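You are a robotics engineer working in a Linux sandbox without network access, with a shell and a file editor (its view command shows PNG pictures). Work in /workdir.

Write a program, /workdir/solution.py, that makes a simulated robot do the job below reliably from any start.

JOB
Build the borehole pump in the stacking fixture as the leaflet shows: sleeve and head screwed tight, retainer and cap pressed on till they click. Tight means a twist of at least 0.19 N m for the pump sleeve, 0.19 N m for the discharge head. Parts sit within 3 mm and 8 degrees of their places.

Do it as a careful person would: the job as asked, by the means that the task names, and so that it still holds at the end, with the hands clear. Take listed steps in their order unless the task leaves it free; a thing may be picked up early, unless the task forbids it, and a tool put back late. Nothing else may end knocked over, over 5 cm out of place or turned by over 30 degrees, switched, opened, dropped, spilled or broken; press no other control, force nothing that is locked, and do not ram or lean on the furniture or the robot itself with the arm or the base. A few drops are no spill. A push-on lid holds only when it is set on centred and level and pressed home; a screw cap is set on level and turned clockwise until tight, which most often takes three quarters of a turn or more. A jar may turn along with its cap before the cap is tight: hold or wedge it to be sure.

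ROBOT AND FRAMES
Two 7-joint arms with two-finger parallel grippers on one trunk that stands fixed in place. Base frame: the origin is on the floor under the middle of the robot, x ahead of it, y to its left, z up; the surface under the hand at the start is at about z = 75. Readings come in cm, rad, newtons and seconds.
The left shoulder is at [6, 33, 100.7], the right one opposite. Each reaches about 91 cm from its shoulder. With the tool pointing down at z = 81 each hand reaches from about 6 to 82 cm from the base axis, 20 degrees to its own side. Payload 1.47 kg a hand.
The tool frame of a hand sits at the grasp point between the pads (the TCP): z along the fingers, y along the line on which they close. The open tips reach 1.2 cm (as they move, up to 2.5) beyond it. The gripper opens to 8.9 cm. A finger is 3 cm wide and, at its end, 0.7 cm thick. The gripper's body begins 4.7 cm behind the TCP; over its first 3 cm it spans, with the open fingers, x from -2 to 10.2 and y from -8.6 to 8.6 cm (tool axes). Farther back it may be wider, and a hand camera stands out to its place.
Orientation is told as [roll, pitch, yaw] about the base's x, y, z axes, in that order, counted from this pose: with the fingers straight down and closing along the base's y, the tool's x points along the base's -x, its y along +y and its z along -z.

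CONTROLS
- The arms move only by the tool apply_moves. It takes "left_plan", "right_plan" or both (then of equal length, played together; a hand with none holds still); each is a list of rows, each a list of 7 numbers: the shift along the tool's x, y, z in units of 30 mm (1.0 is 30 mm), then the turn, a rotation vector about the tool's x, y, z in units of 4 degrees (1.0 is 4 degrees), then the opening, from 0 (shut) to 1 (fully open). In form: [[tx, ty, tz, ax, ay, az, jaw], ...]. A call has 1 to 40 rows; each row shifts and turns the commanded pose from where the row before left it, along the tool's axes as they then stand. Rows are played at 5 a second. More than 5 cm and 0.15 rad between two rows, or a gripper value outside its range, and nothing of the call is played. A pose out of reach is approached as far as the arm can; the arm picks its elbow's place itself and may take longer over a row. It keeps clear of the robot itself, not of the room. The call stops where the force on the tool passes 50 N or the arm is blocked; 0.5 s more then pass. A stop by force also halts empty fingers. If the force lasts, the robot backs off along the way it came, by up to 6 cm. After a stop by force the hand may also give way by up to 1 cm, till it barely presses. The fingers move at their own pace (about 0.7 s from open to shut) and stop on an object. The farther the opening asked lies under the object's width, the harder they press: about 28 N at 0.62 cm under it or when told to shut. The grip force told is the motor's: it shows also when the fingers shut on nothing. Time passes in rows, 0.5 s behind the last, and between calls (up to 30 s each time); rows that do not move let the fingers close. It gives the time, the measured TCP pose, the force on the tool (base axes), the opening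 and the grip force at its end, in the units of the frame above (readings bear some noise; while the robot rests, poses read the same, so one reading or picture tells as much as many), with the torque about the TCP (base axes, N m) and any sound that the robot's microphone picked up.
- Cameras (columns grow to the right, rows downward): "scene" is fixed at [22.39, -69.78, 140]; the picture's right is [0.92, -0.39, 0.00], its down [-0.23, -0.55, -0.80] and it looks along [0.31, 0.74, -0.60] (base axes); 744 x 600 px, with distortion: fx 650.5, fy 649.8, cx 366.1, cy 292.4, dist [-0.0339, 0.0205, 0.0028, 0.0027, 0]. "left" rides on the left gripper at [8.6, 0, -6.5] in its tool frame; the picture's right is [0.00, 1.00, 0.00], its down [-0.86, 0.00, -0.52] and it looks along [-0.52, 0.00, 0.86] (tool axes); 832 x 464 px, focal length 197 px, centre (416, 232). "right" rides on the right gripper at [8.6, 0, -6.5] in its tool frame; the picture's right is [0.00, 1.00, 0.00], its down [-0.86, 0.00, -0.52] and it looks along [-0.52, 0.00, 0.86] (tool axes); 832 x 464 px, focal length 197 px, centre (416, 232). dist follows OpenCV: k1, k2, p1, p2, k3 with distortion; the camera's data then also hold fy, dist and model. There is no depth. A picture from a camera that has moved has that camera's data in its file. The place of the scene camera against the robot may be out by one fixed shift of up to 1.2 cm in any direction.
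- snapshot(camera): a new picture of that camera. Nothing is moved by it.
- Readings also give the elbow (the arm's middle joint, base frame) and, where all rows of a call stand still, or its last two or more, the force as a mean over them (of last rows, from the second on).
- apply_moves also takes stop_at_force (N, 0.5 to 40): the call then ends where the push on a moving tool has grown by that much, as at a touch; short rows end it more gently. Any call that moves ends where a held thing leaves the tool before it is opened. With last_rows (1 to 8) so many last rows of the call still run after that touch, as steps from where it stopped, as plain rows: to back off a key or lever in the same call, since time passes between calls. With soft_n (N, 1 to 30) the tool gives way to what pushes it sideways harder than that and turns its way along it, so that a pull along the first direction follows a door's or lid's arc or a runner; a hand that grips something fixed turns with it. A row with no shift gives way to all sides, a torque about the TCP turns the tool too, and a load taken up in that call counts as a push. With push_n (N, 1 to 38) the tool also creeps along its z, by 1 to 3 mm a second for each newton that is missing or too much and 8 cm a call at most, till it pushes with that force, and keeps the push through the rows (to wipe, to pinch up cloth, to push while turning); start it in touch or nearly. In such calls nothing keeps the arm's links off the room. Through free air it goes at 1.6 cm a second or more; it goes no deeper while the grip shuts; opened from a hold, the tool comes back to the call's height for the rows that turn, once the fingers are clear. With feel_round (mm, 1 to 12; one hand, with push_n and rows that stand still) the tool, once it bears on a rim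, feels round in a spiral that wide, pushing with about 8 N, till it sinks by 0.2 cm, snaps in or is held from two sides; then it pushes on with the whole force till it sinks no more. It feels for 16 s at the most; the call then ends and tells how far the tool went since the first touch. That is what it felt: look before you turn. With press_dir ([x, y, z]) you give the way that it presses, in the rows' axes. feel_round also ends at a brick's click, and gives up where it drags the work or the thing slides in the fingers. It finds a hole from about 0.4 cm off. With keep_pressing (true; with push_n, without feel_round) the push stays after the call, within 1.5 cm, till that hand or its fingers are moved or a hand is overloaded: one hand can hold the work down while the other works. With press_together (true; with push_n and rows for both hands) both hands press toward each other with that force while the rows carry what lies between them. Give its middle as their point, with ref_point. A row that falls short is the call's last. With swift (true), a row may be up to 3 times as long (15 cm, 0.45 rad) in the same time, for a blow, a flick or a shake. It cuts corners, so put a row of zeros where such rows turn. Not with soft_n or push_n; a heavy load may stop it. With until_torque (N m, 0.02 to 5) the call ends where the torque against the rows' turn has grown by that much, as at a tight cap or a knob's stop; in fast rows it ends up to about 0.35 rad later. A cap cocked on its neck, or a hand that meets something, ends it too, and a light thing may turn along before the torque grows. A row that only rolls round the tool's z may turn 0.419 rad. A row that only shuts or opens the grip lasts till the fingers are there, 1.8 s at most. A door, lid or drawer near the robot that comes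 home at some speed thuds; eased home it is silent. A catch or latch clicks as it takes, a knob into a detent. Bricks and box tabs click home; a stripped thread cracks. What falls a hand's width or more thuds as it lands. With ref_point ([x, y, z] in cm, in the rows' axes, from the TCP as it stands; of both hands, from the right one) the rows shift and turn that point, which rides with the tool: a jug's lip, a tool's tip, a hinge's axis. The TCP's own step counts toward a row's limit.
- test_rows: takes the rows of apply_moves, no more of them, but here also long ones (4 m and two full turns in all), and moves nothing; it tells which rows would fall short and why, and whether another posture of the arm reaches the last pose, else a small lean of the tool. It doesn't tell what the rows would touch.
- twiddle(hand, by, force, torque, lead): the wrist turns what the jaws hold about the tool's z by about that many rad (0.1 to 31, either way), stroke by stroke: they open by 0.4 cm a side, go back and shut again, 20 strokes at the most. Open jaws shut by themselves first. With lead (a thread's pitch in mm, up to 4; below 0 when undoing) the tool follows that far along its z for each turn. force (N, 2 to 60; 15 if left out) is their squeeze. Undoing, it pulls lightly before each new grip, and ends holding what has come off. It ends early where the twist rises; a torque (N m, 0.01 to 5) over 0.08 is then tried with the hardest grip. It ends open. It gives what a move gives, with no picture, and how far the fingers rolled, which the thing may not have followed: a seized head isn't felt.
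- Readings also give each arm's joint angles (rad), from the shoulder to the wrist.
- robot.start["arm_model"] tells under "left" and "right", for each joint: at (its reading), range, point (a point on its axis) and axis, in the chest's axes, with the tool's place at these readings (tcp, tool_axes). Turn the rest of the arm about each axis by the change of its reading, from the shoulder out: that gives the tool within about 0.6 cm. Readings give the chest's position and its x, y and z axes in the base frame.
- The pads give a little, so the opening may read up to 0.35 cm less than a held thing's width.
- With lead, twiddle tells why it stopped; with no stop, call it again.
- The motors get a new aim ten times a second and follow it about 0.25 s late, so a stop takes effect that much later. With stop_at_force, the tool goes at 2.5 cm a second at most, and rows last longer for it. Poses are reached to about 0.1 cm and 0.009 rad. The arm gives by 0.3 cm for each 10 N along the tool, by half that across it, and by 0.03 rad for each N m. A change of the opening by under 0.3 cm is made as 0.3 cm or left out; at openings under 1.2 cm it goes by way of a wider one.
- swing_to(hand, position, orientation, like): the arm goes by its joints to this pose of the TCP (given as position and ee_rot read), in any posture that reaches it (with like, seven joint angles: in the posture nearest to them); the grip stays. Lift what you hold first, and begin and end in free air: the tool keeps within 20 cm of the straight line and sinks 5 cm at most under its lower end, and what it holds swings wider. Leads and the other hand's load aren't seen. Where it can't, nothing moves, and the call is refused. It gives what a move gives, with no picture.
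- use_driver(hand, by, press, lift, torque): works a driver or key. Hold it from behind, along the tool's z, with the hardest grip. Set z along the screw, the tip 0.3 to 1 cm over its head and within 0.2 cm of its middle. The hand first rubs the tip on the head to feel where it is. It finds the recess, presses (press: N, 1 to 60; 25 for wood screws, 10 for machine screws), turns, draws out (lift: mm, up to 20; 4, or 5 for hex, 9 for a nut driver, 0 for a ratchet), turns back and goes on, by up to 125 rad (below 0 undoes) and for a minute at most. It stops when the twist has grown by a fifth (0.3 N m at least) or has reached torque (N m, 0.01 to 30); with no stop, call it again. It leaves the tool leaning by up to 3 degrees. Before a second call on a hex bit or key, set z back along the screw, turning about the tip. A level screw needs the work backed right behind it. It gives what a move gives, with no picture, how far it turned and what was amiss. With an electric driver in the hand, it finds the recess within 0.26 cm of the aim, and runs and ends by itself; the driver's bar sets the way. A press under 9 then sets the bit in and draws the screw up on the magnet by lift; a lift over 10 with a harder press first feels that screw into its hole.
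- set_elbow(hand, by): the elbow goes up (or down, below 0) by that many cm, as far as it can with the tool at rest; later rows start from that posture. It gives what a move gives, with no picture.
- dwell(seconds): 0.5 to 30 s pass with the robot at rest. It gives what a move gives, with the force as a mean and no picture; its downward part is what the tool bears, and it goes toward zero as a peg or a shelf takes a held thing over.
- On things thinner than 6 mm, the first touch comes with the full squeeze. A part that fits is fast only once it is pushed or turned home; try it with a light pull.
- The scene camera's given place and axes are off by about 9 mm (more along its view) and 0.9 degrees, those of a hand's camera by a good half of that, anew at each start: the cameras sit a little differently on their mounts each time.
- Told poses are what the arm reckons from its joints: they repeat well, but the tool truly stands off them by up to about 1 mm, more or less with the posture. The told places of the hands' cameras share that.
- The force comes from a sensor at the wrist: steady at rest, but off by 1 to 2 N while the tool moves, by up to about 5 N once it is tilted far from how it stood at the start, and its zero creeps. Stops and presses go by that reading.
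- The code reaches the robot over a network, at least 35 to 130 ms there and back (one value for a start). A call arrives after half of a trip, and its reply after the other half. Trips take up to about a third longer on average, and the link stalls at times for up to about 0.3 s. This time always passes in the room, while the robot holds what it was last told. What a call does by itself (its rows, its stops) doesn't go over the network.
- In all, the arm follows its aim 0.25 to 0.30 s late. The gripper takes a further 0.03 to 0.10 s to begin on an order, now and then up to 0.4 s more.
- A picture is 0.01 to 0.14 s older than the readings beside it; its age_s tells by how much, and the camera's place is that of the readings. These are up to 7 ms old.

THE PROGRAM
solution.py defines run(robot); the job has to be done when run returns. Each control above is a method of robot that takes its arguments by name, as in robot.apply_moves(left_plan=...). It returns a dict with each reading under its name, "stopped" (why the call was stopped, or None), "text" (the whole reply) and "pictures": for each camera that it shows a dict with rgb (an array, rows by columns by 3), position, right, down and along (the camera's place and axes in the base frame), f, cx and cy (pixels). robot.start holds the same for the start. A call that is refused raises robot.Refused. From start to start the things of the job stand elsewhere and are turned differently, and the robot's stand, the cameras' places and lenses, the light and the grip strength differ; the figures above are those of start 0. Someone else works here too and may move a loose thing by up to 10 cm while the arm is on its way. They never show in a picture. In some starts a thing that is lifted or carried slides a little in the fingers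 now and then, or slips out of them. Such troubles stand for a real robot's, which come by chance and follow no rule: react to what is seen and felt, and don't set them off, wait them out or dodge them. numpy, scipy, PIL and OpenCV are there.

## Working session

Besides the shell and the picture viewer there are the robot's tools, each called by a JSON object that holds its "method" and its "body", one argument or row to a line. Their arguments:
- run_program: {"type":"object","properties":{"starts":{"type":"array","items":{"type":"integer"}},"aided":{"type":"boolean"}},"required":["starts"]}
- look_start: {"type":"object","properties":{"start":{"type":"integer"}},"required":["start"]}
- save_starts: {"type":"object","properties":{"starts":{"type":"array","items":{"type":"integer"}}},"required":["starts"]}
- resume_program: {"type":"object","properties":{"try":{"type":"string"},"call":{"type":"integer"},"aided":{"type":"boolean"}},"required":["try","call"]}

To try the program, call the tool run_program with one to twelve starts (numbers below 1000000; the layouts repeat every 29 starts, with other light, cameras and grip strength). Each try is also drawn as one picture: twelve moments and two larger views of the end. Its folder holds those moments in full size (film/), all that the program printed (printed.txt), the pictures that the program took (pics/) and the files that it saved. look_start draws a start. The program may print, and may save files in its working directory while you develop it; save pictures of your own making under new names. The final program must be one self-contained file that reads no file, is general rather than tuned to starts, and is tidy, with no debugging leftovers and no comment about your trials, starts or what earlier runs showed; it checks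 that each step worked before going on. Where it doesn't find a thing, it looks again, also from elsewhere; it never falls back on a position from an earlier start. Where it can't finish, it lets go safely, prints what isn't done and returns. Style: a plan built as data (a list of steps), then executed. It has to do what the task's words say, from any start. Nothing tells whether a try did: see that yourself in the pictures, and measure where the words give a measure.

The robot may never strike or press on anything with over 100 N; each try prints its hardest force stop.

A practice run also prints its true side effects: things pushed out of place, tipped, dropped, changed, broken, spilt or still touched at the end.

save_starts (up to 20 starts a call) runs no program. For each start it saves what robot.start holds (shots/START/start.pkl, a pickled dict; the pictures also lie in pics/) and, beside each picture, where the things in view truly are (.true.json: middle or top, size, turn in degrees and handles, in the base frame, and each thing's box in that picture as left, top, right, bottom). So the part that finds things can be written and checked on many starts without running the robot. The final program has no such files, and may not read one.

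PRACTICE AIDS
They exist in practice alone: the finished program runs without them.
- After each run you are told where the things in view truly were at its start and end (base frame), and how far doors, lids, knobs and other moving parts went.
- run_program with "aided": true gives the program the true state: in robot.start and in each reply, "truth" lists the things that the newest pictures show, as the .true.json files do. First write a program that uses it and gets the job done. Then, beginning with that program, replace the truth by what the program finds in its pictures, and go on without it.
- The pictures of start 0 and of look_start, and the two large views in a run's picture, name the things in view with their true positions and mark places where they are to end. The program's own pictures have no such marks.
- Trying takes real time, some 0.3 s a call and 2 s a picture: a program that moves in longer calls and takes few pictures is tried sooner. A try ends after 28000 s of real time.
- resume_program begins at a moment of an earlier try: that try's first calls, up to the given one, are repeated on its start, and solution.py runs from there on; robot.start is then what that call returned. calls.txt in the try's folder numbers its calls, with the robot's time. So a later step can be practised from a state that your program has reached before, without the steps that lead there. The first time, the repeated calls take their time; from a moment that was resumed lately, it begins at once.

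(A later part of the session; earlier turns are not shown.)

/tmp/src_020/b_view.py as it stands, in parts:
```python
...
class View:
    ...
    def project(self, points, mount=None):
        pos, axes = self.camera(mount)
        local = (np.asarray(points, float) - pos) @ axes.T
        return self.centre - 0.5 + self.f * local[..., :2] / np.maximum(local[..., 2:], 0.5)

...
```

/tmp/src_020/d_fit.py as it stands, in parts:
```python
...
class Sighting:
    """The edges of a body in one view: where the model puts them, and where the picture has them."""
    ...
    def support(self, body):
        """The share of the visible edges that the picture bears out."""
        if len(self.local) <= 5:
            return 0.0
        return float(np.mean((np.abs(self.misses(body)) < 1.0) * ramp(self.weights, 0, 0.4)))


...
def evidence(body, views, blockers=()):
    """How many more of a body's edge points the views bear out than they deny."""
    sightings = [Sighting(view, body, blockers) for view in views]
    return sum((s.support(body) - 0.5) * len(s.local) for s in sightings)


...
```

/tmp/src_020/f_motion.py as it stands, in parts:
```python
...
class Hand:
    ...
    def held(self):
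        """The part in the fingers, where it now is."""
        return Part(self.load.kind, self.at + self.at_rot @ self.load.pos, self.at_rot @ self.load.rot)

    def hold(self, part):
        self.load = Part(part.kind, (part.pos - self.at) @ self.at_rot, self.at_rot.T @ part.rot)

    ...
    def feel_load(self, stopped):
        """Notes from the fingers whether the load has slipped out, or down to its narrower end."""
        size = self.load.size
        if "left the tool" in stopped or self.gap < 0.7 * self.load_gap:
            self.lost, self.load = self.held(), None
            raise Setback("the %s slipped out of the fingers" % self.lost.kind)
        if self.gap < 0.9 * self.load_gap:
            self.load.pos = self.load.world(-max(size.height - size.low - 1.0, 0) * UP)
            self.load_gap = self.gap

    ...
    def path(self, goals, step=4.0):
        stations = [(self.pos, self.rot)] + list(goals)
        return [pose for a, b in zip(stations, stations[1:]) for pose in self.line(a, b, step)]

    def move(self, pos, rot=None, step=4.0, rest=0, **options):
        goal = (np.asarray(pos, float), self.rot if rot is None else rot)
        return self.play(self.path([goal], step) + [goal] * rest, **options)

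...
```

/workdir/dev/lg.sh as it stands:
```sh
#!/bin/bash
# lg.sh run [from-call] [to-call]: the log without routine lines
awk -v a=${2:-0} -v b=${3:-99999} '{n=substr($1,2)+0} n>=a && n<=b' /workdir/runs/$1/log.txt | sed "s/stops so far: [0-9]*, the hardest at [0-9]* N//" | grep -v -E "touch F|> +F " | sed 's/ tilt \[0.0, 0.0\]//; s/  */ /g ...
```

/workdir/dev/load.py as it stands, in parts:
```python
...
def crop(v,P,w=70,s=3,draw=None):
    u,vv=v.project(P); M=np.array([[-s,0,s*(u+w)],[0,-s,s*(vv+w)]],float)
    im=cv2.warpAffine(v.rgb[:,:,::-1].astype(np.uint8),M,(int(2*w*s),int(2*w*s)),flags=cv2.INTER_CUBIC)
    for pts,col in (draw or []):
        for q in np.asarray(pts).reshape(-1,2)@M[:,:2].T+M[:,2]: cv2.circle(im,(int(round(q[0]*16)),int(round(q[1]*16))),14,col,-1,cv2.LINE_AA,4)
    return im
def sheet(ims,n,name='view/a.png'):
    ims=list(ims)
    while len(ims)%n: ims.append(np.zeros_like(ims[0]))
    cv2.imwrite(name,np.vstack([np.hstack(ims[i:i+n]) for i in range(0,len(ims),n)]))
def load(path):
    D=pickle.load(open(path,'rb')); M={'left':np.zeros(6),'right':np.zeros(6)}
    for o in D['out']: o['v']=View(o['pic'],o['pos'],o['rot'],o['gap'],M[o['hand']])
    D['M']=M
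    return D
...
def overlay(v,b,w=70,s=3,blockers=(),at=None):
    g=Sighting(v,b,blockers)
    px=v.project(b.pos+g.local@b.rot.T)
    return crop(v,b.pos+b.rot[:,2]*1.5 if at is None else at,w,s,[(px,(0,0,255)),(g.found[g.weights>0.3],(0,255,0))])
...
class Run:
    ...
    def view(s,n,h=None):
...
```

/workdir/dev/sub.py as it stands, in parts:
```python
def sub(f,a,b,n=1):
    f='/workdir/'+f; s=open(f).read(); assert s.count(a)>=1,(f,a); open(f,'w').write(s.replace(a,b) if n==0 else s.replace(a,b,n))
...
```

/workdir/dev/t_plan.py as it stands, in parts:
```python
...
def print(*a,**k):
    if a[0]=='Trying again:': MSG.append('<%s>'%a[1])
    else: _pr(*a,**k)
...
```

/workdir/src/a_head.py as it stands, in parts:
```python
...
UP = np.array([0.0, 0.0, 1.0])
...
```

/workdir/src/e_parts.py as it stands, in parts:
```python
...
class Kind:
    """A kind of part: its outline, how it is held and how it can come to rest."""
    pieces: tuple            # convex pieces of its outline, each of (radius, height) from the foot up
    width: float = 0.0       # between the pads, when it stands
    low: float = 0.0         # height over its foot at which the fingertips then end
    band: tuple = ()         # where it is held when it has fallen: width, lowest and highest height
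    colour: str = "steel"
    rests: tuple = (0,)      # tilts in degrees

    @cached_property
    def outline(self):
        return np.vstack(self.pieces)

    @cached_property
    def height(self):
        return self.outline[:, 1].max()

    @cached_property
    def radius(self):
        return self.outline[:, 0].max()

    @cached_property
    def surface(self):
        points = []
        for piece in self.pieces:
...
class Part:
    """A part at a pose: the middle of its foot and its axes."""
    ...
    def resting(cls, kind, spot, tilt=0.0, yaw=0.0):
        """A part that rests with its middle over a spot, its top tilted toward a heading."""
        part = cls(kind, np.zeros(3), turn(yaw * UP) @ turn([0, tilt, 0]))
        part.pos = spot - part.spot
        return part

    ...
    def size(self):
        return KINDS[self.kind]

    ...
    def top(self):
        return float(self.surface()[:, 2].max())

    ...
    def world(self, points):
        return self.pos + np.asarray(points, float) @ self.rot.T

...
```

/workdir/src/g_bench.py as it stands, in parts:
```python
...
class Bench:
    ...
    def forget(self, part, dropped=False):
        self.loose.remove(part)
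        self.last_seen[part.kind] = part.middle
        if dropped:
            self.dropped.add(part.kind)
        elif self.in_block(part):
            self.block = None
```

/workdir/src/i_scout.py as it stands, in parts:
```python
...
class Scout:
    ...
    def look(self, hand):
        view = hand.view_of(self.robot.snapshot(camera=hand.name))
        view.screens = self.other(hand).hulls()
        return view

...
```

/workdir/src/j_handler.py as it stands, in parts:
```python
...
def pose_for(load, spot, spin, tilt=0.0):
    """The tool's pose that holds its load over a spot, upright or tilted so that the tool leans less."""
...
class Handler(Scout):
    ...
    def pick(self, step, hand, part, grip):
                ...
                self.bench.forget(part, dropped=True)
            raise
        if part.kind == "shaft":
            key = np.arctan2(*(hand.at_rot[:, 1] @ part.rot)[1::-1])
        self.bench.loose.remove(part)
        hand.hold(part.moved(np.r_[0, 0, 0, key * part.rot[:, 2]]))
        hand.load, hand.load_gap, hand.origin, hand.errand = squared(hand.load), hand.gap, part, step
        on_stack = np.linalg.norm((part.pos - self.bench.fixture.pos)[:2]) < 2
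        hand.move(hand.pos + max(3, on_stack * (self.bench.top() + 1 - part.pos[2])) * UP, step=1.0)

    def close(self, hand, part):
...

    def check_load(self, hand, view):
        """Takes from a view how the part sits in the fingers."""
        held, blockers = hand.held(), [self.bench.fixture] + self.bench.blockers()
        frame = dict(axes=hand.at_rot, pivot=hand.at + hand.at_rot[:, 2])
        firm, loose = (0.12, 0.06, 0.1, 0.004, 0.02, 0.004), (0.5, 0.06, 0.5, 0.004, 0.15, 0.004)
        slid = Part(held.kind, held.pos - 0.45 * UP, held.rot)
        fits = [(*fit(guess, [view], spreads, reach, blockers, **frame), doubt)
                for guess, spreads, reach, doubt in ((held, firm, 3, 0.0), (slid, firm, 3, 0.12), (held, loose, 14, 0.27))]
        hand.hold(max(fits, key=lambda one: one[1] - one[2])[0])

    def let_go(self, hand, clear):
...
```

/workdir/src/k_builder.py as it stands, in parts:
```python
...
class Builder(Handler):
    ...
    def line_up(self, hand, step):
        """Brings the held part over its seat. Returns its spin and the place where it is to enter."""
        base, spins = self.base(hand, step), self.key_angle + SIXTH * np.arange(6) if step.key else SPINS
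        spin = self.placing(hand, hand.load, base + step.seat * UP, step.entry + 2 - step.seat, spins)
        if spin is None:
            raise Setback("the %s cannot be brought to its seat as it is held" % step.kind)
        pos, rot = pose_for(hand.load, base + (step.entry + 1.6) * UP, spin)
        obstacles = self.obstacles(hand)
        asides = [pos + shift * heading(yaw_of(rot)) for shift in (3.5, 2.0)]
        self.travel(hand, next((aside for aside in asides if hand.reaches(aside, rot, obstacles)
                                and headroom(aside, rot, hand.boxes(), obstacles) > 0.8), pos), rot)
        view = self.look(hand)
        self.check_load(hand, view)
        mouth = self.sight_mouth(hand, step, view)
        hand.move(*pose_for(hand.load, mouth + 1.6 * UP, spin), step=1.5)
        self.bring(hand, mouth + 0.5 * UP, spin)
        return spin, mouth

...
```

```bash
cd /workdir && cat dev/slides2.py && python3 dev/slides2.py 2>&1 | tail -40
```

```text
# true slides of held parts: change of the part's true centre in the tool frame from call to call
exec(open('/workdir/dev/load.py').read())
import collections
N=collections.Counter()
for d in sorted(glob.glob('/workdir/runs/01[5-9]_*')+glob.glob('/workdir/runs/02*')):
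    if not os.path.exists(d+'/replies.pkl'): continue
    name=os.path.basename(d)
    if len(sys.argv)>1 and not any(name.startswith(a) for a in sys.argv[1:]): continue
    r=Run(name); closes={int(l[1:].split()[0]) for l in r.log if 'closed gap' in l}
    for n in sorted(closes):
        nm,kw,q=r.R[n]; h='left' if 'left_plan' in kw else 'right'
        def pose(q): return np.array(q[h+'_position']),Rotation.from_euler('xyz',q[h+'_ee_rot']).as_matrix()@TOOL_DOWN
        if not q.get('truth'): continue
        p,R=pose(q); t=min(q['truth'],key=lambda t:np.linalg.norm(np.array(t['centre'])-p-R[:,2]*2) if t['name'].split()[-1] in KINDS and 'block' not in t['name'] else 99)
        loc0=(np.array(t['centre'])-p)@R; gap=q[h+'_finger_gap']; N[t['name']]+=1; last=loc0; t0=q['time_s']; tilt0=t.get('tilt')
        for m in range(n+1,min(n+6,len(r.R))):
            nm,kw,q=r.R[m]
            if isinstance(q,str) or nm=='snapshot': continue
            if nm!='apply_moves' or kw.get('stop_at_force') or q[h+'_finger_gap']>gap+0.4 or q[h+'_finger_gap']<0.3*gap: break
            p,R=pose(q); c=[u for u in q.get('truth',[]) if u['name']==t['name']]
            if not c: continue
            u=min(c,key=lambda u:np.linalg.norm((np.array(u['centre'])-p)@R-last)); loc=(np.array(u['centre'])-p)@R
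            if 0.25<np.linalg.norm(loc-last)<6: print(name,m,'+%d'%(m-n),t['name'],'%.0fs'%(q['time_s']-t0),'tool',(loc-last).round(2),'world',(R@(loc-last)).round(2),'tilt',tilt0,u.get('tilt'),'gap',gap,q[h+'_finger_gap'])
            last=loc
print(N)
016_start11 132 +2 discharge head 6s tool [-0.07 -0.05  0.32] world [-0.08  0.03 -0.32] tilt 0 1 gap 4.0 4.0
016_start27 138 +1 intake housing 2s tool [-0.06 -0.08  3.43] world [-0.06  0.05 -3.43] tilt 0 0 gap 5.59 4.81
017_start1 397 +2 pump sleeve 7s tool [0.31 0.05 0.03] world [ 0.19 -0.05 -0.24] tilt 90 179 gap 5.39 5.39
017_start10 222 +2 stage impeller 6s tool [ 0.23 -0.13  0.01] world [0.22 0.11 0.11] tilt 0 1 gap 1.59 1.59
017_start11 207 +2 stage diffuser 5s tool [-0.05  0.05  0.36] world [-0.   -0.07 -0.36] tilt 0 1 gap 4.76 4.76
017_start6 28 +4 pump sleeve 10s tool [-0.    0.07 -0.31] world [-0.09 -0.29  0.07] tilt 90 6 gap 5.41 5.41
017_start6 415 +2 discharge head 5s tool [-0.06 -0.06  0.82] world [-0.09  0.02 -0.82] tilt 0 0 gap 3.97 3.9
017_start7 88 +2 stage impeller 4s tool [-0.29  0.04  0.15] world [-0.16 -0.03 -0.28] tilt 0 3 gap 1.56 1.56
018_start11 72 +1 pump shaft 1s tool [-0.06  0.05  2.5 ] world [-0.04 -0.07 -2.5 ] tilt 0 0 gap 1.12 0.81
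018_start11 288 +2 discharge head 5s tool [-0.03 -0.02  0.5 ] world [ 0.01  0.03 -0.5 ] tilt 0 0 gap 4.0 4.0
018_start2 176 +2 stage diffuser 4s tool [-0.05 -0.03  0.51] world [-0.06 -0.01 -0.51] tilt 0 2 gap 4.76 4.76
018_start2 281 +1 pump sleeve 2s tool [ 1.21 -0.02  3.47] world [-0.18 -0.16 -3.67] tilt 90 90 gap 5.36 4.44
018_start2 334 +2 pump sleeve 6s tool [0.23 0.13 0.34] world [ 0.07 -0.11 -0.41] tilt 180 96 gap 5.4 5.4
018_start2 380 +1 discharge head 2s tool [0.02 0.05 2.96] world [-0.03 -0.06 -2.96] tilt 0 0 gap 4.0 1.88
018_start4 35 +2 pump sleeve 13s tool [-0.3  -0.01  0.06] world [-0.09 -0.03 -0.29] tilt 90 177 gap 5.4 5.4
019_start20 279 +2 discharge head 7s tool [-0.05  0.09  0.37] world [-0.05 -0.09 -0.37] tilt 0 1 gap 3.96 3.92
020_start0 508 +1 discharge head 2s tool [-0.   -0.02  3.04] world [-0.    0.02 -3.04] tilt 0 0 gap 3.99 1.77
020_start19 266 +2 top bearing 5s tool [ 0.18 -0.17 -0.05] world [0.24 0.05 0.05] tilt 0 0 gap 4.81 4.81
020_start19 387 +2 pump sleeve 8s tool [-0.26  0.04 -0.01] world [ 0.14 -0.16  0.15] tilt 180 90 gap 5.43 5.41
020_start23 449 +1 pump sleeve 1s tool [-2.43 -0.04  1.86] world [-0.34 -0.25 -3.03] tilt 90 90 gap 5.4 5.36
020_start23 501 +2 pump sleeve 5s tool [0.01 0.07 0.25] world [ 0.04 -0.05 -0.25] tilt 0 0 gap 5.4 5.4
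020_start24 229 +2 stage diffuser 4s tool [-0.03 -0.03  0.37] world [-0.04  0.01 -0.37] tilt 0 1 gap 4.75 4.75
020_start24 466 +2 pump sleeve 5s tool [-0.07  0.08  0.29] world [-0.02 -0.11 -0.29] tilt 0 0 gap 5.4 5.4
020_start26 458 +2 valve poppet 4s tool [0.01 0.03 0.25] world [ 0.02 -0.02 -0.25] tilt 1 0 gap 1.2 1.15
020_start26 475 +2 valve retainer 5s tool [0.06 0.03 0.47] world [ 0.07 -0.   -0.47] tilt 1 1 gap 3.55 3.52
020_start9 110 +4 intake housing 17s tool [ 1.06 -0.02  1.64] world [-0.01  0.02 -1.95] tilt 90 90 gap 5.59 5.59
021_start5 74 +2 pump shaft 11s tool [0.18 0.04 0.24] world [0.18 0.23 0.03] tilt 95 6 gap 1.15 1.15
022_start33 242 +1 stage diffuser 1s tool [0.01 0.08 0.27] world [-0.01 -0.08 -0.27] tilt 1 2 gap 4.76 4.76
022_start38 36 +2 pump sleeve 9s tool [-0.15  0.21 -0.11] world [-0.25 -0.04 -0.11] tilt 90 0 gap 5.36 5.36
022_start38 68 +1 pump shaft 1s tool [0.06 0.09 1.78] world [ 0.03 -0.1  -1.78] tilt 0 0 gap 1.0 1.0
022_start38 71 +4 pump shaft 6s tool [-1.15  0.02 -0.17] world [-0.83  0.79  0.2 ] tilt 0 15 gap 1.0 1.0
022_start38 72 +5 pump shaft 7s tool [-0.26  0.04 -0.05] world [-0.21  0.15  0.06] tilt 0 18 gap 1.0 1.0
022_start38 343 +2 valve poppet 5s tool [ 0.04 -0.03  0.41] world [ 0.01  0.05 -0.41] tilt 0 0 gap 1.16 1.16
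022_start48 254 +2 pump sleeve 14s tool [ 0.39 -0.05  0.35] world [ 0.05  0.02 -0.52] tilt 90 4 gap 5.44 5.4
022_start54 250 +4 stage diffuser 7s tool [-0.34  0.09  0.3 ] world [-0.08 -0.15 -0.43] tilt 0 3 gap 4.76 4.76
022_start57 64 +1 pump shaft 1s tool [0.03 0.02 2.24] world [ 0.03 -0.02 -2.24] tilt 0 0 gap 1.01 1.01
022_start57 67 +4 pump shaft 6s tool [-1.44 -0.04 -0.15] world [-1.23  0.75  0.14] tilt 0 16 gap 1.01 1.01
022_start57 384 +2 pump sleeve 6s tool [ 0.24  0.06 -0.09] world [ 0.23  0.06 -0.1 ] tilt 90 0 gap 5.44 5.44
Counter({'stage impeller': 181, 'stage diffuser': 180, 'discharge head': 141, 'pump sleeve': 140, 'intake housing': 76, 'pump shaft': 69, 'top bearing': 53, 'outlet cap': 50, 'valve retainer': 48, 'valve poppet': 46})
```

```bash
cd /workdir && python3 - <<'EOF'
exec(open('dev/sub.py').read())
sub('src/e_parts.py','''    @cached_property
    def surface(self):
        points = []''','''    @cached_property
    def play(self):
        """How far it can slide down in the fingers and still be held."""
        return max(0.5, self.height - self.low - 1.0)

    @cached_property
    def surface(self):
        points = []''')
sub('src/j_handler.py','''        hand.move(hand.pos + max(3, on_stack * (self.bench.top() + 1 - part.pos[2])) * UP, step=1.0)
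''','''        hand.move(hand.pos + max(2.5 + part.size.play, on_stack * (self.bench.top() + 1 - part.pos[2])) * UP, step=1.0)
        if part.upright and part.size.play > 2:
            self.check_load(hand, self.look(hand), 0.7)
''')
sub('src/j_handler.py','''    def check_load(self, hand, view):
        """Takes from a view how the part sits in the fingers."""''','''    def check_load(self, hand, view, least=0.0):
        """Takes from a view how the part sits in the fingers, if it has shifted by at least so much."""''')
sub('src/j_handler.py','''        slid = Part(held.kind, held.pos - 0.45 * UP, held.rot)
''','''        slid = max((Part(held.kind, held.pos - drop * UP, held.rot) for drop in np.arange(0.45, held.size.play, 0.3)),
                   key=lambda guess: evidence(guess, [view], blockers))
''')
sub('src/j_handler.py','''        hand.hold(max(fits, key=lambda one: one[1] - one[2])[0])
''','''        fitted = max(fits, key=lambda one: one[1] - one[2])[0]
        if np.linalg.norm(fitted.pos - held.pos) >= least:
            hand.hold(fitted)
''')
sub('src/k_builder.py','''        hand.move(*pose_for(hand.load, mouth + 1.6 * UP, spin), step=1.5)
''','''        pos, rot = pose_for(hand.load, mouth + 1.6 * UP, spin)
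        hand.play(hand.path([(np.r_[hand.pos[:2], pos[2]], hand.rot), (pos, rot)], 1.5))
''')
sub('src/f_motion.py','''        size = self.load.size
        if "left''','''        if "left''')
sub('src/f_motion.py','''self.load.world(-max(size.height - size.low - 1.0, 0) * UP)''','''self.load.world(-self.load.size.play * UP)''')
EOF
./build.sh; grep -n "PRINT Trying" runs/022_start45/log.txt runs/022_start33/log.txt runs/022_start57/log.txt
```

```text
2169 solution.py
runs/022_start45/log.txt:113:[147 298s] PRINT Trying again: the fingers met something on their way down to the diffuser
runs/022_start45/log.txt:230:[274 552s] PRINT Trying again: the head slipped out of the fingers
runs/022_start33/log.txt:15:[33 86s] PRINT Trying again: the sleeve is not where it was seen
runs/022_start57/log.txt:13:[29 82s] PRINT Trying again: the housing is not where it was seen
runs/022_start57/log.txt:56:[74 150s] PRINT Trying again: the shaft does not come to rest on its seat
runs/022_start57/log.txt:70:[82 162s] PRINT Trying again: the shaft is not where it was seen
runs/022_start57/log.txt:91:[113 250s] PRINT Trying again: the shaft slipped out of the fingers
runs/022_start57/log.txt:182:[236 492s] PRINT Trying again: the impeller slipped out of the fingers
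runs/022_start57/log.txt:383:[489 1160s] PRINT Trying again: the cap slipped out of the fingers
```

```bash
cd /workdir && W=200 dev/lg.sh 022_start45 138 158; echo ------; W=200 dev/lg.sh 022_start33 20 40; echo -----;  W=200 dev/lg.sh 022_start57 20 36; echo; W=200 dev/lg.sh 022_start57 90 130
```

```text
[138 283s] lowered to 9.17 off axis [0.01, 0.07] F [0.9, -0.6, 0.3] gap 1.57
[141 286s] fit impeller r5 sup 0.97 at [42.88, 0.06, 84.03] d [-0.01, 0.08, 0.03] tilt [0.2, 0.1]
[141 286s] BUILT impeller
[141 286s] choose right diffuser [45.5, -25.4, 75.0] tilt 0 yaw 0 spin 240 lean -0.60 lower 0.0
[143 291s] fit diffuser r3 sup 0.27 at [45.31, -25.57, 75.0] d [-0.17, -0.15, 0.0]
[143 291s] forget diffuser [45.5, -25.4, 75.0] tilt 0 yaw 0 dropped False
[143 291s] search ['diffuser'] -> [('diffuser', [33.6, -23.9]), ('diffuser', [49.9, -17.0]), ('diffuser', [43.9, -26.4])]
[143 291s] fit sleeve r3 sup 0.60 at [41.84, -18.07, 75.0] d [-0.1, -0.09, 0.0]
[143 291s] fit retainer r3 sup 0.10 at [37.51, -12.01, 75.0] d [0.09, -0.04, 0.0]
[143 291s] forget retainer [37.4, -12.0, 75.0] tilt 0 yaw 0 dropped False
[143 291s] search ['retainer'] -> []
[143 291s] fit diffuser r7 sup 0.86 at [43.88, -26.37, 75.0] d [0.0, 0.0, 0.0]
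[147 298s] PRINT Trying again: the fingers met something on their way down to the diffuser
[147 298s] choose right diffuser [33.6, -23.9, 75.0] tilt 0 yaw 0 spin 270 lean -0.60 lower 0.0
[149 300s] fit diffuser r3 sup 0.09 at [49.88, -16.75, 75.0] d [0.01, 0.25, 0.0]
[149 300s] forget diffuser [49.9, -17.0, 75.0] tilt 0 yaw 0 dropped False
[149 300s] search ['diffuser'] -> [('diffuser', [33.6, -23.9]), ('diffuser', [43.9, -26.4])]
[149 300s] fit sleeve r3 sup 0.73 at [41.84, -18.05, 75.0] d [-0.1, -0.06, 0.0]
[149 300s] fit diffuser r7 sup 0.72 at [33.53, -23.87, 75.0] d [-0.06, -0.02, 0.0]
[152 305s] fit sleeve r3 sup 1.00 at [41.8, -18.07, 75.0] d [-0.14, -0.08, 0.0]
[152 305s] fit diffuser r3 sup 0.04 at [43.92, -26.39, 75.0] d [0.04, -0.02, 0.0]
[152 305s] forget diffuser [43.9, -26.4, 75.0] tilt 0 yaw 0 dropped False
[152 305s] search ['diffuser'] -> [('diffuser', [33.5, -23.9]), ('diffuser', [49.9, -17.0])]
[152 305s] fit diffuser r3 sup 0.05 at [49.86, -16.89, 75.0] d [-0.02, 0.11, 0.0]
[152 305s] forget diffuser [49.9, -17.0, 75.0] tilt 0 yaw 0 dropped False
[152 305s] search ['diffuser'] -> [('diffuser', [33.5, -23.9])]
[152 305s] fit diffuser r4 sup 0.90 at [33.54, -23.86, 75.0] d [0.01, 0.01, 0.0]
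[153 307s] closed gap 4.75 joints [1.2, -0.5, -1.4, 2.9, 0.3, 0.4, -2.0]
[156 311s] fit diffuser r3 sup 0.97 at [42.02, -3.27, 94.73] d [-0.06, -0.03, -0.03] tilt [-0.1, -0.8]
[156 311s] fit diffuser r3 sup 0.78 at [42.03, -3.2, 94.28] d [-0.05, 0.05, -0.03] tilt [-0.5, -2.3]
[156 311s] fit diffuser r14 sup 0.96 at [42.03, -3.2, 94.79] d [-0.05, 0.04, 0.03] tilt [-0.6, -2.6]
[156 311s] mouth-axis [0.0, 0.0, 17.8] joints [1.1, -0.3, -0.5, 2.5, 0.5, 0.5, -1.1]
------
[26 73s] calib n5 [-0.212, 0.045, -0.348, -0.005, 0.0, -0.001] fixture [62.89, 9.9, 75.0] yaw 0.001 sup 0.78
[26 73s] choose left sleeve [59.8, 20.5, 75.0] tilt 90 yaw 7 spin 180 lean -1.05 lower 0.0
[28 78s] fit sleeve r7 sup 0.66 at [53.23, 19.53, 77.7] d [0.03, -0.13, 0.0] tilt [56.8, 7.3]
[28 78s] fit sleeve r7 sup 0.33 at [53.19, 20.01, 77.7] d [0.04, -0.31, 0.0] tilt [57.2, 2.7]
[28 78s] fit sleeve r7 sup 0.29 at [53.32, 18.97, 77.7] d [0.01, -0.03, 0.0] tilt [56.0, 12.1]
[31 83s] fit sleeve r4 sup 0.34 at [53.07, 20.33, 77.7] d [-0.16, 0.8, 0.0] tilt [57.2, 2.8]
[31 83s] fit sleeve r4 sup 0.28 at [52.77, 20.17, 77.7] d [-0.41, -0.03, 0.0] tilt [57.3, 2.1]
[31 83s] fit sleeve r4 sup 0.24 at [53.18, 18.59, 77.7] d [-0.16, -0.28, 0.0] tilt [55.7, 13.2]
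[31 83s] forget sleeve [59.9, 20.4, 75.0] tilt 90 yaw 7 dropped False
[31 83s] search ['sleeve'] -> []
[33 86s] PRINT Trying again: the sleeve is not where it was seen
[33 86s] choose right housing [62.1, -4.8, 75.0] tilt 0 yaw 0 spin 210 lean 0.00 lower 0.0
[36 109s] fit housing r7 sup 0.84 at [62.03, -4.67, 75.0] d [-0.04, 0.1, 0.0]
[36 109s] foot_angle 33.0 n1
[38 113s] fit housing r7 sup 0.90 at [62.08, -4.85, 75.0] d [0.05, -0.18, 0.0]
-----
[27 76s] calib n5 [0.314, -0.162, -0.241, -0.004, -0.002, 0.0] fixture [53.07, 0.06, 75.0] yaw -0.000 sup 0.82
[27 76s] choose left housing [43.1, 10.1, 75.0] tilt 0 yaw 0 spin 150 lean 0.00 lower 0.0
[29 82s] fit housing r3 sup 0.29 at [42.34, 10.27, 75.0] d [-0.8, 0.12, 0.0]
[29 82s] forget housing [43.1, 10.1, 75.0] tilt 0 yaw 0 dropped False
[29 82s] search ['housing'] -> []
[29 82s] fit housing r7 sup 0.29 at [42.36, 10.52, 75.0] d [-0.78, 0.37, 0.0]
[29 82s] forget housing [43.1, 10.1, 75.0] tilt 0 yaw 0 dropped False
[29 82s] search ['housing'] -> []
[29 82s] PRINT Trying again: the housing is not where it was seen
[31 85s] search ['housing'] -> [('housing', [39.5, 6.4])]
[31 85s] choose left housing [39.5, 6.4, 75.0] tilt 0 yaw 0 spin 135 lean 0.00 lower 0.0
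[33 88s] fit diffuser r3 sup 0.70 at [36.13, -15.55, 75.0] d [-0.12, 0.05, 0.0]
[33 88s] fit impeller r3 sup 0.51 at [33.89, 7.61, 75.0] d [-0.13, 0.05, 0.0]
[33 88s] forget impeller [34.0, 7.6, 75.0] tilt 0 yaw 0 dropped False
[33 88s] search ['impeller'] -> [('impeller', [52.7, 27.1]), ('impeller', [63.4, 33.7]), ('impeller', [33.2, 26.9])]
[33 88s] fit housing r3 sup 0.79 at [39.39, 6.52, 75.0] d [-0.08, 0.1, 0.0]
[33 88s] fit housing r7 sup 0.79 at [39.39, 6.52, 75.0] d [-0.08, 0.1, 0.0]
[33 88s] foot_angle 22.5 n1
[35 91s] fit housing r7 sup 0.83 at [39.47, 6.49, 75.0] d [0.09, -0.04, 0.0]

[90 176s] search ['shaft'] -> []
[92 179s] search ['shaft'] -> []
[95 186s] search ['shaft'] -> []
[97 190s] search ['shaft'] -> []
[99 193s] search ['shaft'] -> []
[101 196s] search ['shaft'] -> []
[101 196s] suspects ['shaft [46.2, 20.3, 75.0] tilt 92 yaw -16', 'shaft [46.0, 20.4, 75.0] tilt 92 yaw 168', 'shaft [56.3, 17.3, 75.6] tilt 1 yaw -45', 'shaft [48.7, 1.6, 76.0] tilt 0 yaw 0']
[106 236s] examine n2 shaft [46.3, 20.0, 75.0] tilt 92 yaw -15 sup 0.82
[106 236s] choose left shaft [46.3, 20.0, 75.0] tilt 92 yaw -15 spin 180 lean -1.30 lower 0.0
[108 242s] fit shaft r7 sup 0.46 at [39.54, 21.77, 75.99] d [-0.05, -0.01, 0.0] tilt [55.3, -14.7]
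[108 242s] fit shaft r7 sup 0.37 at [39.74, 21.98, 75.99] d [-0.07, -0.46, 0.0] tilt [53.6, -20.3]
[108 242s] fit shaft r7 sup 0.43 at [39.65, 21.56, 75.99] d [0.2, 0.45, 0.0] tilt [56.2, -10.8]
[111 247s] fit shaft r4 sup 0.63 at [39.53, 21.79, 75.99] d [-0.01, 0.01, 0.0] tilt [55.3, -14.7]
[111 247s] fit shaft r4 sup 0.43 at [39.42, 21.93, 75.99] d [-0.33, -0.5, 0.0] tilt [54.3, -18.2]
[111 247s] fit shaft r4 sup 0.28 at [39.17, 21.32, 75.99] d [-0.23, 0.22, 0.0] tilt [56.4, -9.6]
[112 249s] closed gap 1.07 joints [-0.2, 0.5, 0.5, 2.0, -0.3, 1.0, 0.2]
[113 250s] <apply_moves> stopped in row 3 (left hand): the held thing left the tool F [-0.5, 0.2, 0.2] T [-0.03, -0.11, -0.01]
[113 250s] PRINT Trying again: the shaft slipped out of the fingers
[116 254s] fit shaft r6 sup 0.43 at [39.51, 21.72, 75.99] d [-0.02, -0.06, 0.0] tilt [55.3, -14.7]
[116 254s] forget shaft [46.2, 20.1, 77.0] tilt 92 yaw -15 dropped True
[116 254s] recover -> False
[118 258s] suspects ['shaft [46.3, 20.4, 75.0] tilt 103 yaw -16', 'shaft [46.2, 20.4, 75.0] tilt 92 yaw -15', 'shaft [48.0, 0.7, 76.0] tilt 103 yaw -91', 'shaft [48.0, 0.9, 76.0] tilt 80 yaw 92']
[122 272s] examine n2 shaft [46.2, 20.1, 75.0] tilt 92 yaw -14 sup 0.85
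[122 272s] choose left shaft [46.2, 20.1, 75.0] tilt 92 yaw -14 spin 180 lean -1.30 lower 0.0
[124 279s] fit shaft r7 sup 0.47 at [39.58, 21.83, 75.99] d [0.03, 0.05, 0.0] tilt [55.5, -14.2]
[124 279s] fit shaft r7 sup 0.36 at [39.72, 21.92, 75.99] d [-0.02, -0.52, 0.0] tilt [54.0, -19.1]
[124 279s] fit shaft r7 sup 0.43 at [39.62, 21.53, 75.99] d [0.21, 0.43, 0.0] tilt [56.4, -9.6]
[127 283s] fit shaft r4 sup 0.64 at [39.55, 21.73, 75.99] d [-0.03, -0.1, 0.0] tilt [55.6, -13.6]
[127 283s] fit shaft r4 sup 0.25 at [40.02, 22.23, 75.99] d [0.24, -0.26, 0.0] tilt [53.9, -19.3]
[127 283s] fit shaft r4 sup 0.41 at [39.33, 21.75, 75.99] d [-0.1, 0.6, 0.0] tilt [56.2, -10.9]
[128 285s] closed gap 1.15 joints [-0.1, 0.5, 0.4, 2.0, -0.2, 1.0, 0.2]
```

```bash
cd /workdir && cat > dev/tr.py <<'EOF'
exec(open('/workdir/dev/load.py').read())
r=Run(sys.argv[1]); last=None
for n in range(int(sys.argv[3]),int(sys.argv[4])+1):
    nm,kw,q=r.R[n]
    if isinstance(q,str): print(n,q); continue
    h=kw.get('camera') or kw.get('hand') or ('left' if 'left_plan' in kw else 'right')
    print(n,nm,q.get('time_s'),h,q.get(h+'_position'),q.get(h+'_finger_gap'),q.get(h+'_force'),(q.get('stopped') or '')[:40],[(t.get('centre'),t.get('tilt'))+((t.get('yaw'),) if t.get('tilt',0)>20 else ()) for t in q.get('truth',[]) if sys.argv[2] in t['name']])
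EOF
python3 dev/tr.py 022_start45 diffuser 140 153; python3 dev/tr.py 022_start33 sleeve 26 34;  python3 dev/tr.py 022_start57 housing 26 32
```

```text
140 apply_moves 286.0 right [42.07, -0.02, 97.19] 3.16 [0.4, -0.6, -0.6]  [([43.0, 0.1, 82.8], 0), ([50.1, -16.9, 76.2], 0), ([45.6, -25.4, 76.2], 0), ([33.6, -23.8, 76.2], 0)]
141 snapshot None right None None None  [([43.0, 0.1, 82.8], 0), ([50.1, -16.9, 76.2], 0), ([45.6, -25.4, 76.2], 0), ([33.6, -23.8, 76.2], 0)]
142 apply_moves 290.6 right [45.13, -26.01, 84.14] 6.75 [0.9, -0.4, -0.1]  [([43.0, 0.1, 82.8], 0), ([50.1, -16.9, 76.2], 0), ([42.1, -27.3, 76.2], 0), ([33.6, -23.8, 76.2], 0)]
143 snapshot None right None None None  [([43.0, 0.1, 82.8], 0), ([50.1, -16.9, 76.2], 0), ([40.4, -28.2, 76.3], 2), ([33.6, -23.8, 76.2], 0)]
144 apply_moves 292.0 right [43.54, -26.95, 84.17] 6.75 [0.4, 0.0, -0.2]  [([43.0, 0.1, 82.8], 0), ([50.1, -16.9, 76.2], 0), ([40.1, -28.4, 76.2], 0), ([33.6, -23.8, 76.2], 0)]
145 apply_moves 295.5 right [43.57, -26.82, 78.37] 6.75 [0.7, 0.2, 0.7] stopped in row 14 (right hand): the forc [([43.0, 0.1, 82.8], 0), ([50.1, -16.9, 76.2], 0), ([40.1, -28.4, 76.2], 0), ([33.6, -23.8, 76.2], 0)]
146 apply_moves 296.5 right [43.56, -26.81, 78.36] 6.75 [0.8, 0.2, -0.1]  [([43.0, 0.1, 82.8], 0), ([50.1, -16.9, 76.2], 0), ([40.1, -28.4, 76.2], 0), ([33.6, -23.8, 76.2], 0)]
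147 apply_moves 297.5 right [43.52, -26.87, 84.4] 6.75 [0.7, -0.3, -0.5]  [([43.0, 0.1, 82.8], 0), ([50.1, -16.9, 76.2], 0), ([40.1, -28.4, 76.2], 0), ([33.6, -23.8, 76.2], 0)]
148 apply_moves 300.1 right [33.77, -24.53, 84.31] 6.75 [0.7, -0.5, -0.5]  [([43.0, 0.1, 82.8], 0), ([50.1, -16.9, 76.2], 0), ([40.1, -28.4, 76.2], 0), ([33.6, -23.8, 76.2], 0)]
149 snapshot None right None None None  [([43.0, 0.1, 82.8], 0), ([50.1, -16.9, 76.2], 0), ([40.1, -28.4, 76.2], 0), ([33.6, -23.8, 76.2], 0)]
150 apply_moves 301.4 right [33.66, -24.51, 84.29] 6.75 [0.5, -0.1, -0.1]  [([43.0, 0.1, 82.8], 0), ([50.1, -16.9, 76.2], 0), ([40.1, -28.4, 76.2], 0), ([33.6, -23.8, 76.2], 0)]
151 apply_moves 304.8 right [33.63, -24.47, 78.28] 6.75 [0.2, -0.2, -0.1]  [([43.0, 0.1, 82.8], 0), ([50.1, -16.9, 76.2], 0), ([40.1, -28.4, 76.2], 0), ([33.6, -23.8, 76.2], 0)]
152 snapshot None right None None None  [([43.0, 0.1, 82.8], 0), ([50.1, -16.9, 76.2], 0), ([40.1, -28.4, 76.2], 0), ([33.6, -23.8, 76.2], 0)]
153 apply_moves 306.7 right [33.61, -24.46, 78.27] 4.75 [0.5, -0.2, -0.1]  [([43.0, 0.1, 82.8], 0), ([50.1, -16.9, 76.2], 0), ([40.1, -28.4, 76.2], 0), ([33.6, -23.8, 76.2], 0)]
26 snapshot None left None None None  [([60.0, 20.5, 77.7], 90, 7.0)]
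27 apply_moves 78.4 left [63.34, 21.06, 84.42] 7.41 [0.1, 0.0, 0.5]  [([60.0, 20.5, 77.7], 90, 7.0)]
28 snapshot None left None None None  [([60.0, 20.5, 77.7], 90, 7.0)]
29 apply_moves 79.6 left [63.36, 20.87, 84.41] 7.41 [0.0, 0.3, 0.5]  [([60.0, 20.5, 77.7], 90, 7.0)]
30 apply_moves 83.2 left [63.4, 20.93, 78.0] 7.41 [-0.1, 0.1, 0.6]  [([60.0, 20.5, 77.7], 90, 7.0)]
31 snapshot None left None None None  [([60.0, 20.5, 77.7], 90, 7.0)]
32 apply_moves 84.8 left [63.4, 20.93, 78.01] 7.41 [-0.1, 0.1, 0.5]  [([60.0, 20.5, 77.7], 90, 7.0)]
33 apply_moves 85.8 left [63.39, 20.89, 84.47] 7.41 [-0.2, 0.0, -0.2]  [([60.0, 20.5, 77.7], 90, 7.0)]
34 apply_moves 104.7 left [46.81, 51.98, 103.03] 7.41 [0.0, -0.3, -0.2]  [([60.0, 20.5, 77.7], 90, 7.0)]
26 apply_moves 76.0 left [53.77, 0.9, 84.75] 8.88 [-0.2, -0.2, 0.1]  [([43.1, 10.2, 77.8], 0)]
27 snapshot None left None None None  [([43.1, 10.2, 77.8], 0)]
28 apply_moves 81.5 left [48.85, 6.64, 83.37] 8.88 [0.1, 0.1, 0.3]  [([39.4, 6.4, 77.8], 0)]
29 snapshot None left None None None  [([39.4, 6.4, 77.8], 0)]
30 apply_moves 84.9 left [36.85, 10.15, 103.19] 8.88 [-0.2, -0.6, 0.1]  [([39.4, 6.4, 77.8], 0)]
31 snapshot None left None None None  [([39.4, 6.4, 77.8], 0)]
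32 apply_moves 88.4 left [44.72, 2.24, 83.4] 8.88 [0.1, 0.5, 0.2]  [([39.4, 6.4, 77.8], 0)]
```

```bash
cd /workdir && cat > dev/t_x.py <<'EOF'
exec(open('/workdir/dev/load.py').read())
r=Run('022_start45'); ims=[]
for n,kind,p in ((143,'retainer',[37.4,-12,75]),(149,'diffuser',[49.9,-17,75]),(152,'diffuser',[49.9,-17,75])):
    v=r.view(n); b=Part(kind,np.array(p,float)); px=v.project(b.middle+0.8*(b.surface()-b.middle))
    print([(t['name'],t['centre']) for t in v.truth if kind in t['name'] or 'sleeve' in t['name']])
    ims.append(crop(v,b.middle,80,2.5,[(px,(0,0,255))]))
sheet(ims,3)
EOF
python3 dev/t_x.py; for f in runs/022_*; do echo $f $(grep -c "forget.*False" $f/log.txt) $(grep "forget.*False" $f/log.txt | awk '{print $1,$4}' | tr '\n' ' '); done
```

```text
[('pump sleeve', [41.9, -18.0, 81.7]), ('valve retainer', [37.6, -11.9, 75.9])]
[('stage diffuser', [43.0, 0.1, 82.8]), ('stage diffuser', [50.1, -16.9, 76.2]), ('stage diffuser', [40.1, -28.4, 76.2]), ('stage diffuser', [33.6, -23.8, 76.2]), ('pump sleeve', [41.9, -18.0, 81.7])]
[('stage diffuser', [43.0, 0.1, 82.8]), ('stage diffuser', [50.1, -16.9, 76.2]), ('stage diffuser', [40.1, -28.4, 76.2]), ('stage diffuser', [33.6, -23.8, 76.2]), ('pump sleeve', [41.9, -18.0, 81.7])]
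runs/022_start33 1 [31 sleeve
runs/022_start36 1 [279 cap
runs/022_start38 2 [287 retainer [301 retainer
runs/022_start39 0
runs/022_start45 10 [108 retainer [108 impeller [143 diffuser [143 retainer [149 diffuser [152 diffuser [152 diffuser [187 cap [187 retainer [190 cap
runs/022_start47 1 [393 cap
runs/022_start48 1 [81 impeller
runs/022_start54 1 [137 impeller
runs/022_start56 0
runs/022_start57 5 [29 housing [29 housing [33 impeller [82 shaft [82 shaft
```

View /workdir/view/a.png

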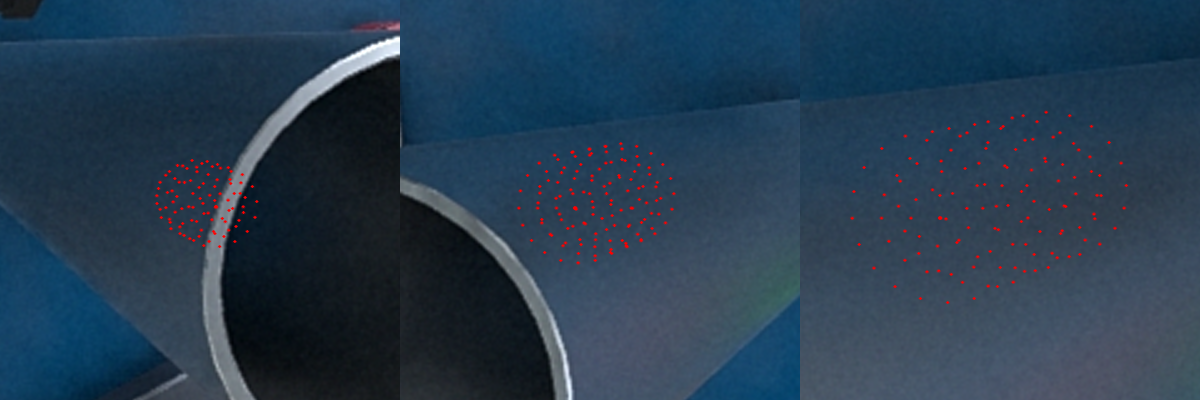

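```bash
cd /workdir && cat > dev/t_x.py <<'EOF'
exec(open('/workdir/dev/load.py').read())
r=Run('022_start33'); ims=[]
for n in (28,31):
    v=r.view(n); b=Part.resting('sleeve',np.array([59.95,20.45,75]),np.pi/2,np.radians(7))
    g=Sighting(v,b); print(g.support(b),len(g.local),g.share)
    ims.append(overlay(v,b,150,1.8,at=b.middle))
sheet(ims,2)
EOF
python3 dev/t_x.py; grep -h "fit sleeve r4" runs/02[0-2]*/log.txt runs/01[7-9]*/log.txt | awk '$NF ~ /]/ && $11 ~ /77.[67]/ {k=$1; if ($7>m[k]) m[k]=$7} END {for (k in m) print m[k]}' | sort -n | tr '\n' ' '
```

```text
0.43661987794059554 293 1.0
0.15422213701769305 120 0.7407407407407407
0.38 0.44 0.44 0.45 0.45 0.46 0.48 0.48 0.49 0.51 0.51 0.51 0.52 0.52 0.53 0.54 0.55 0.55 0.55 0.56 0.57 0.57 0.58 0.58 0.59 0.60 0.60 0.60 0.61 0.62 0.63 0.63 0.63 0.63 0.64 0.64 0.65 0.66 0.66 0.67 0.68 0.69 0.69 0.72 0.73 0.74 0.74 0.74 0.75 0.76 0.79 0.79 0.79 0.81 0.81 0.82 0.83 0.83 0.84 0.91 
```

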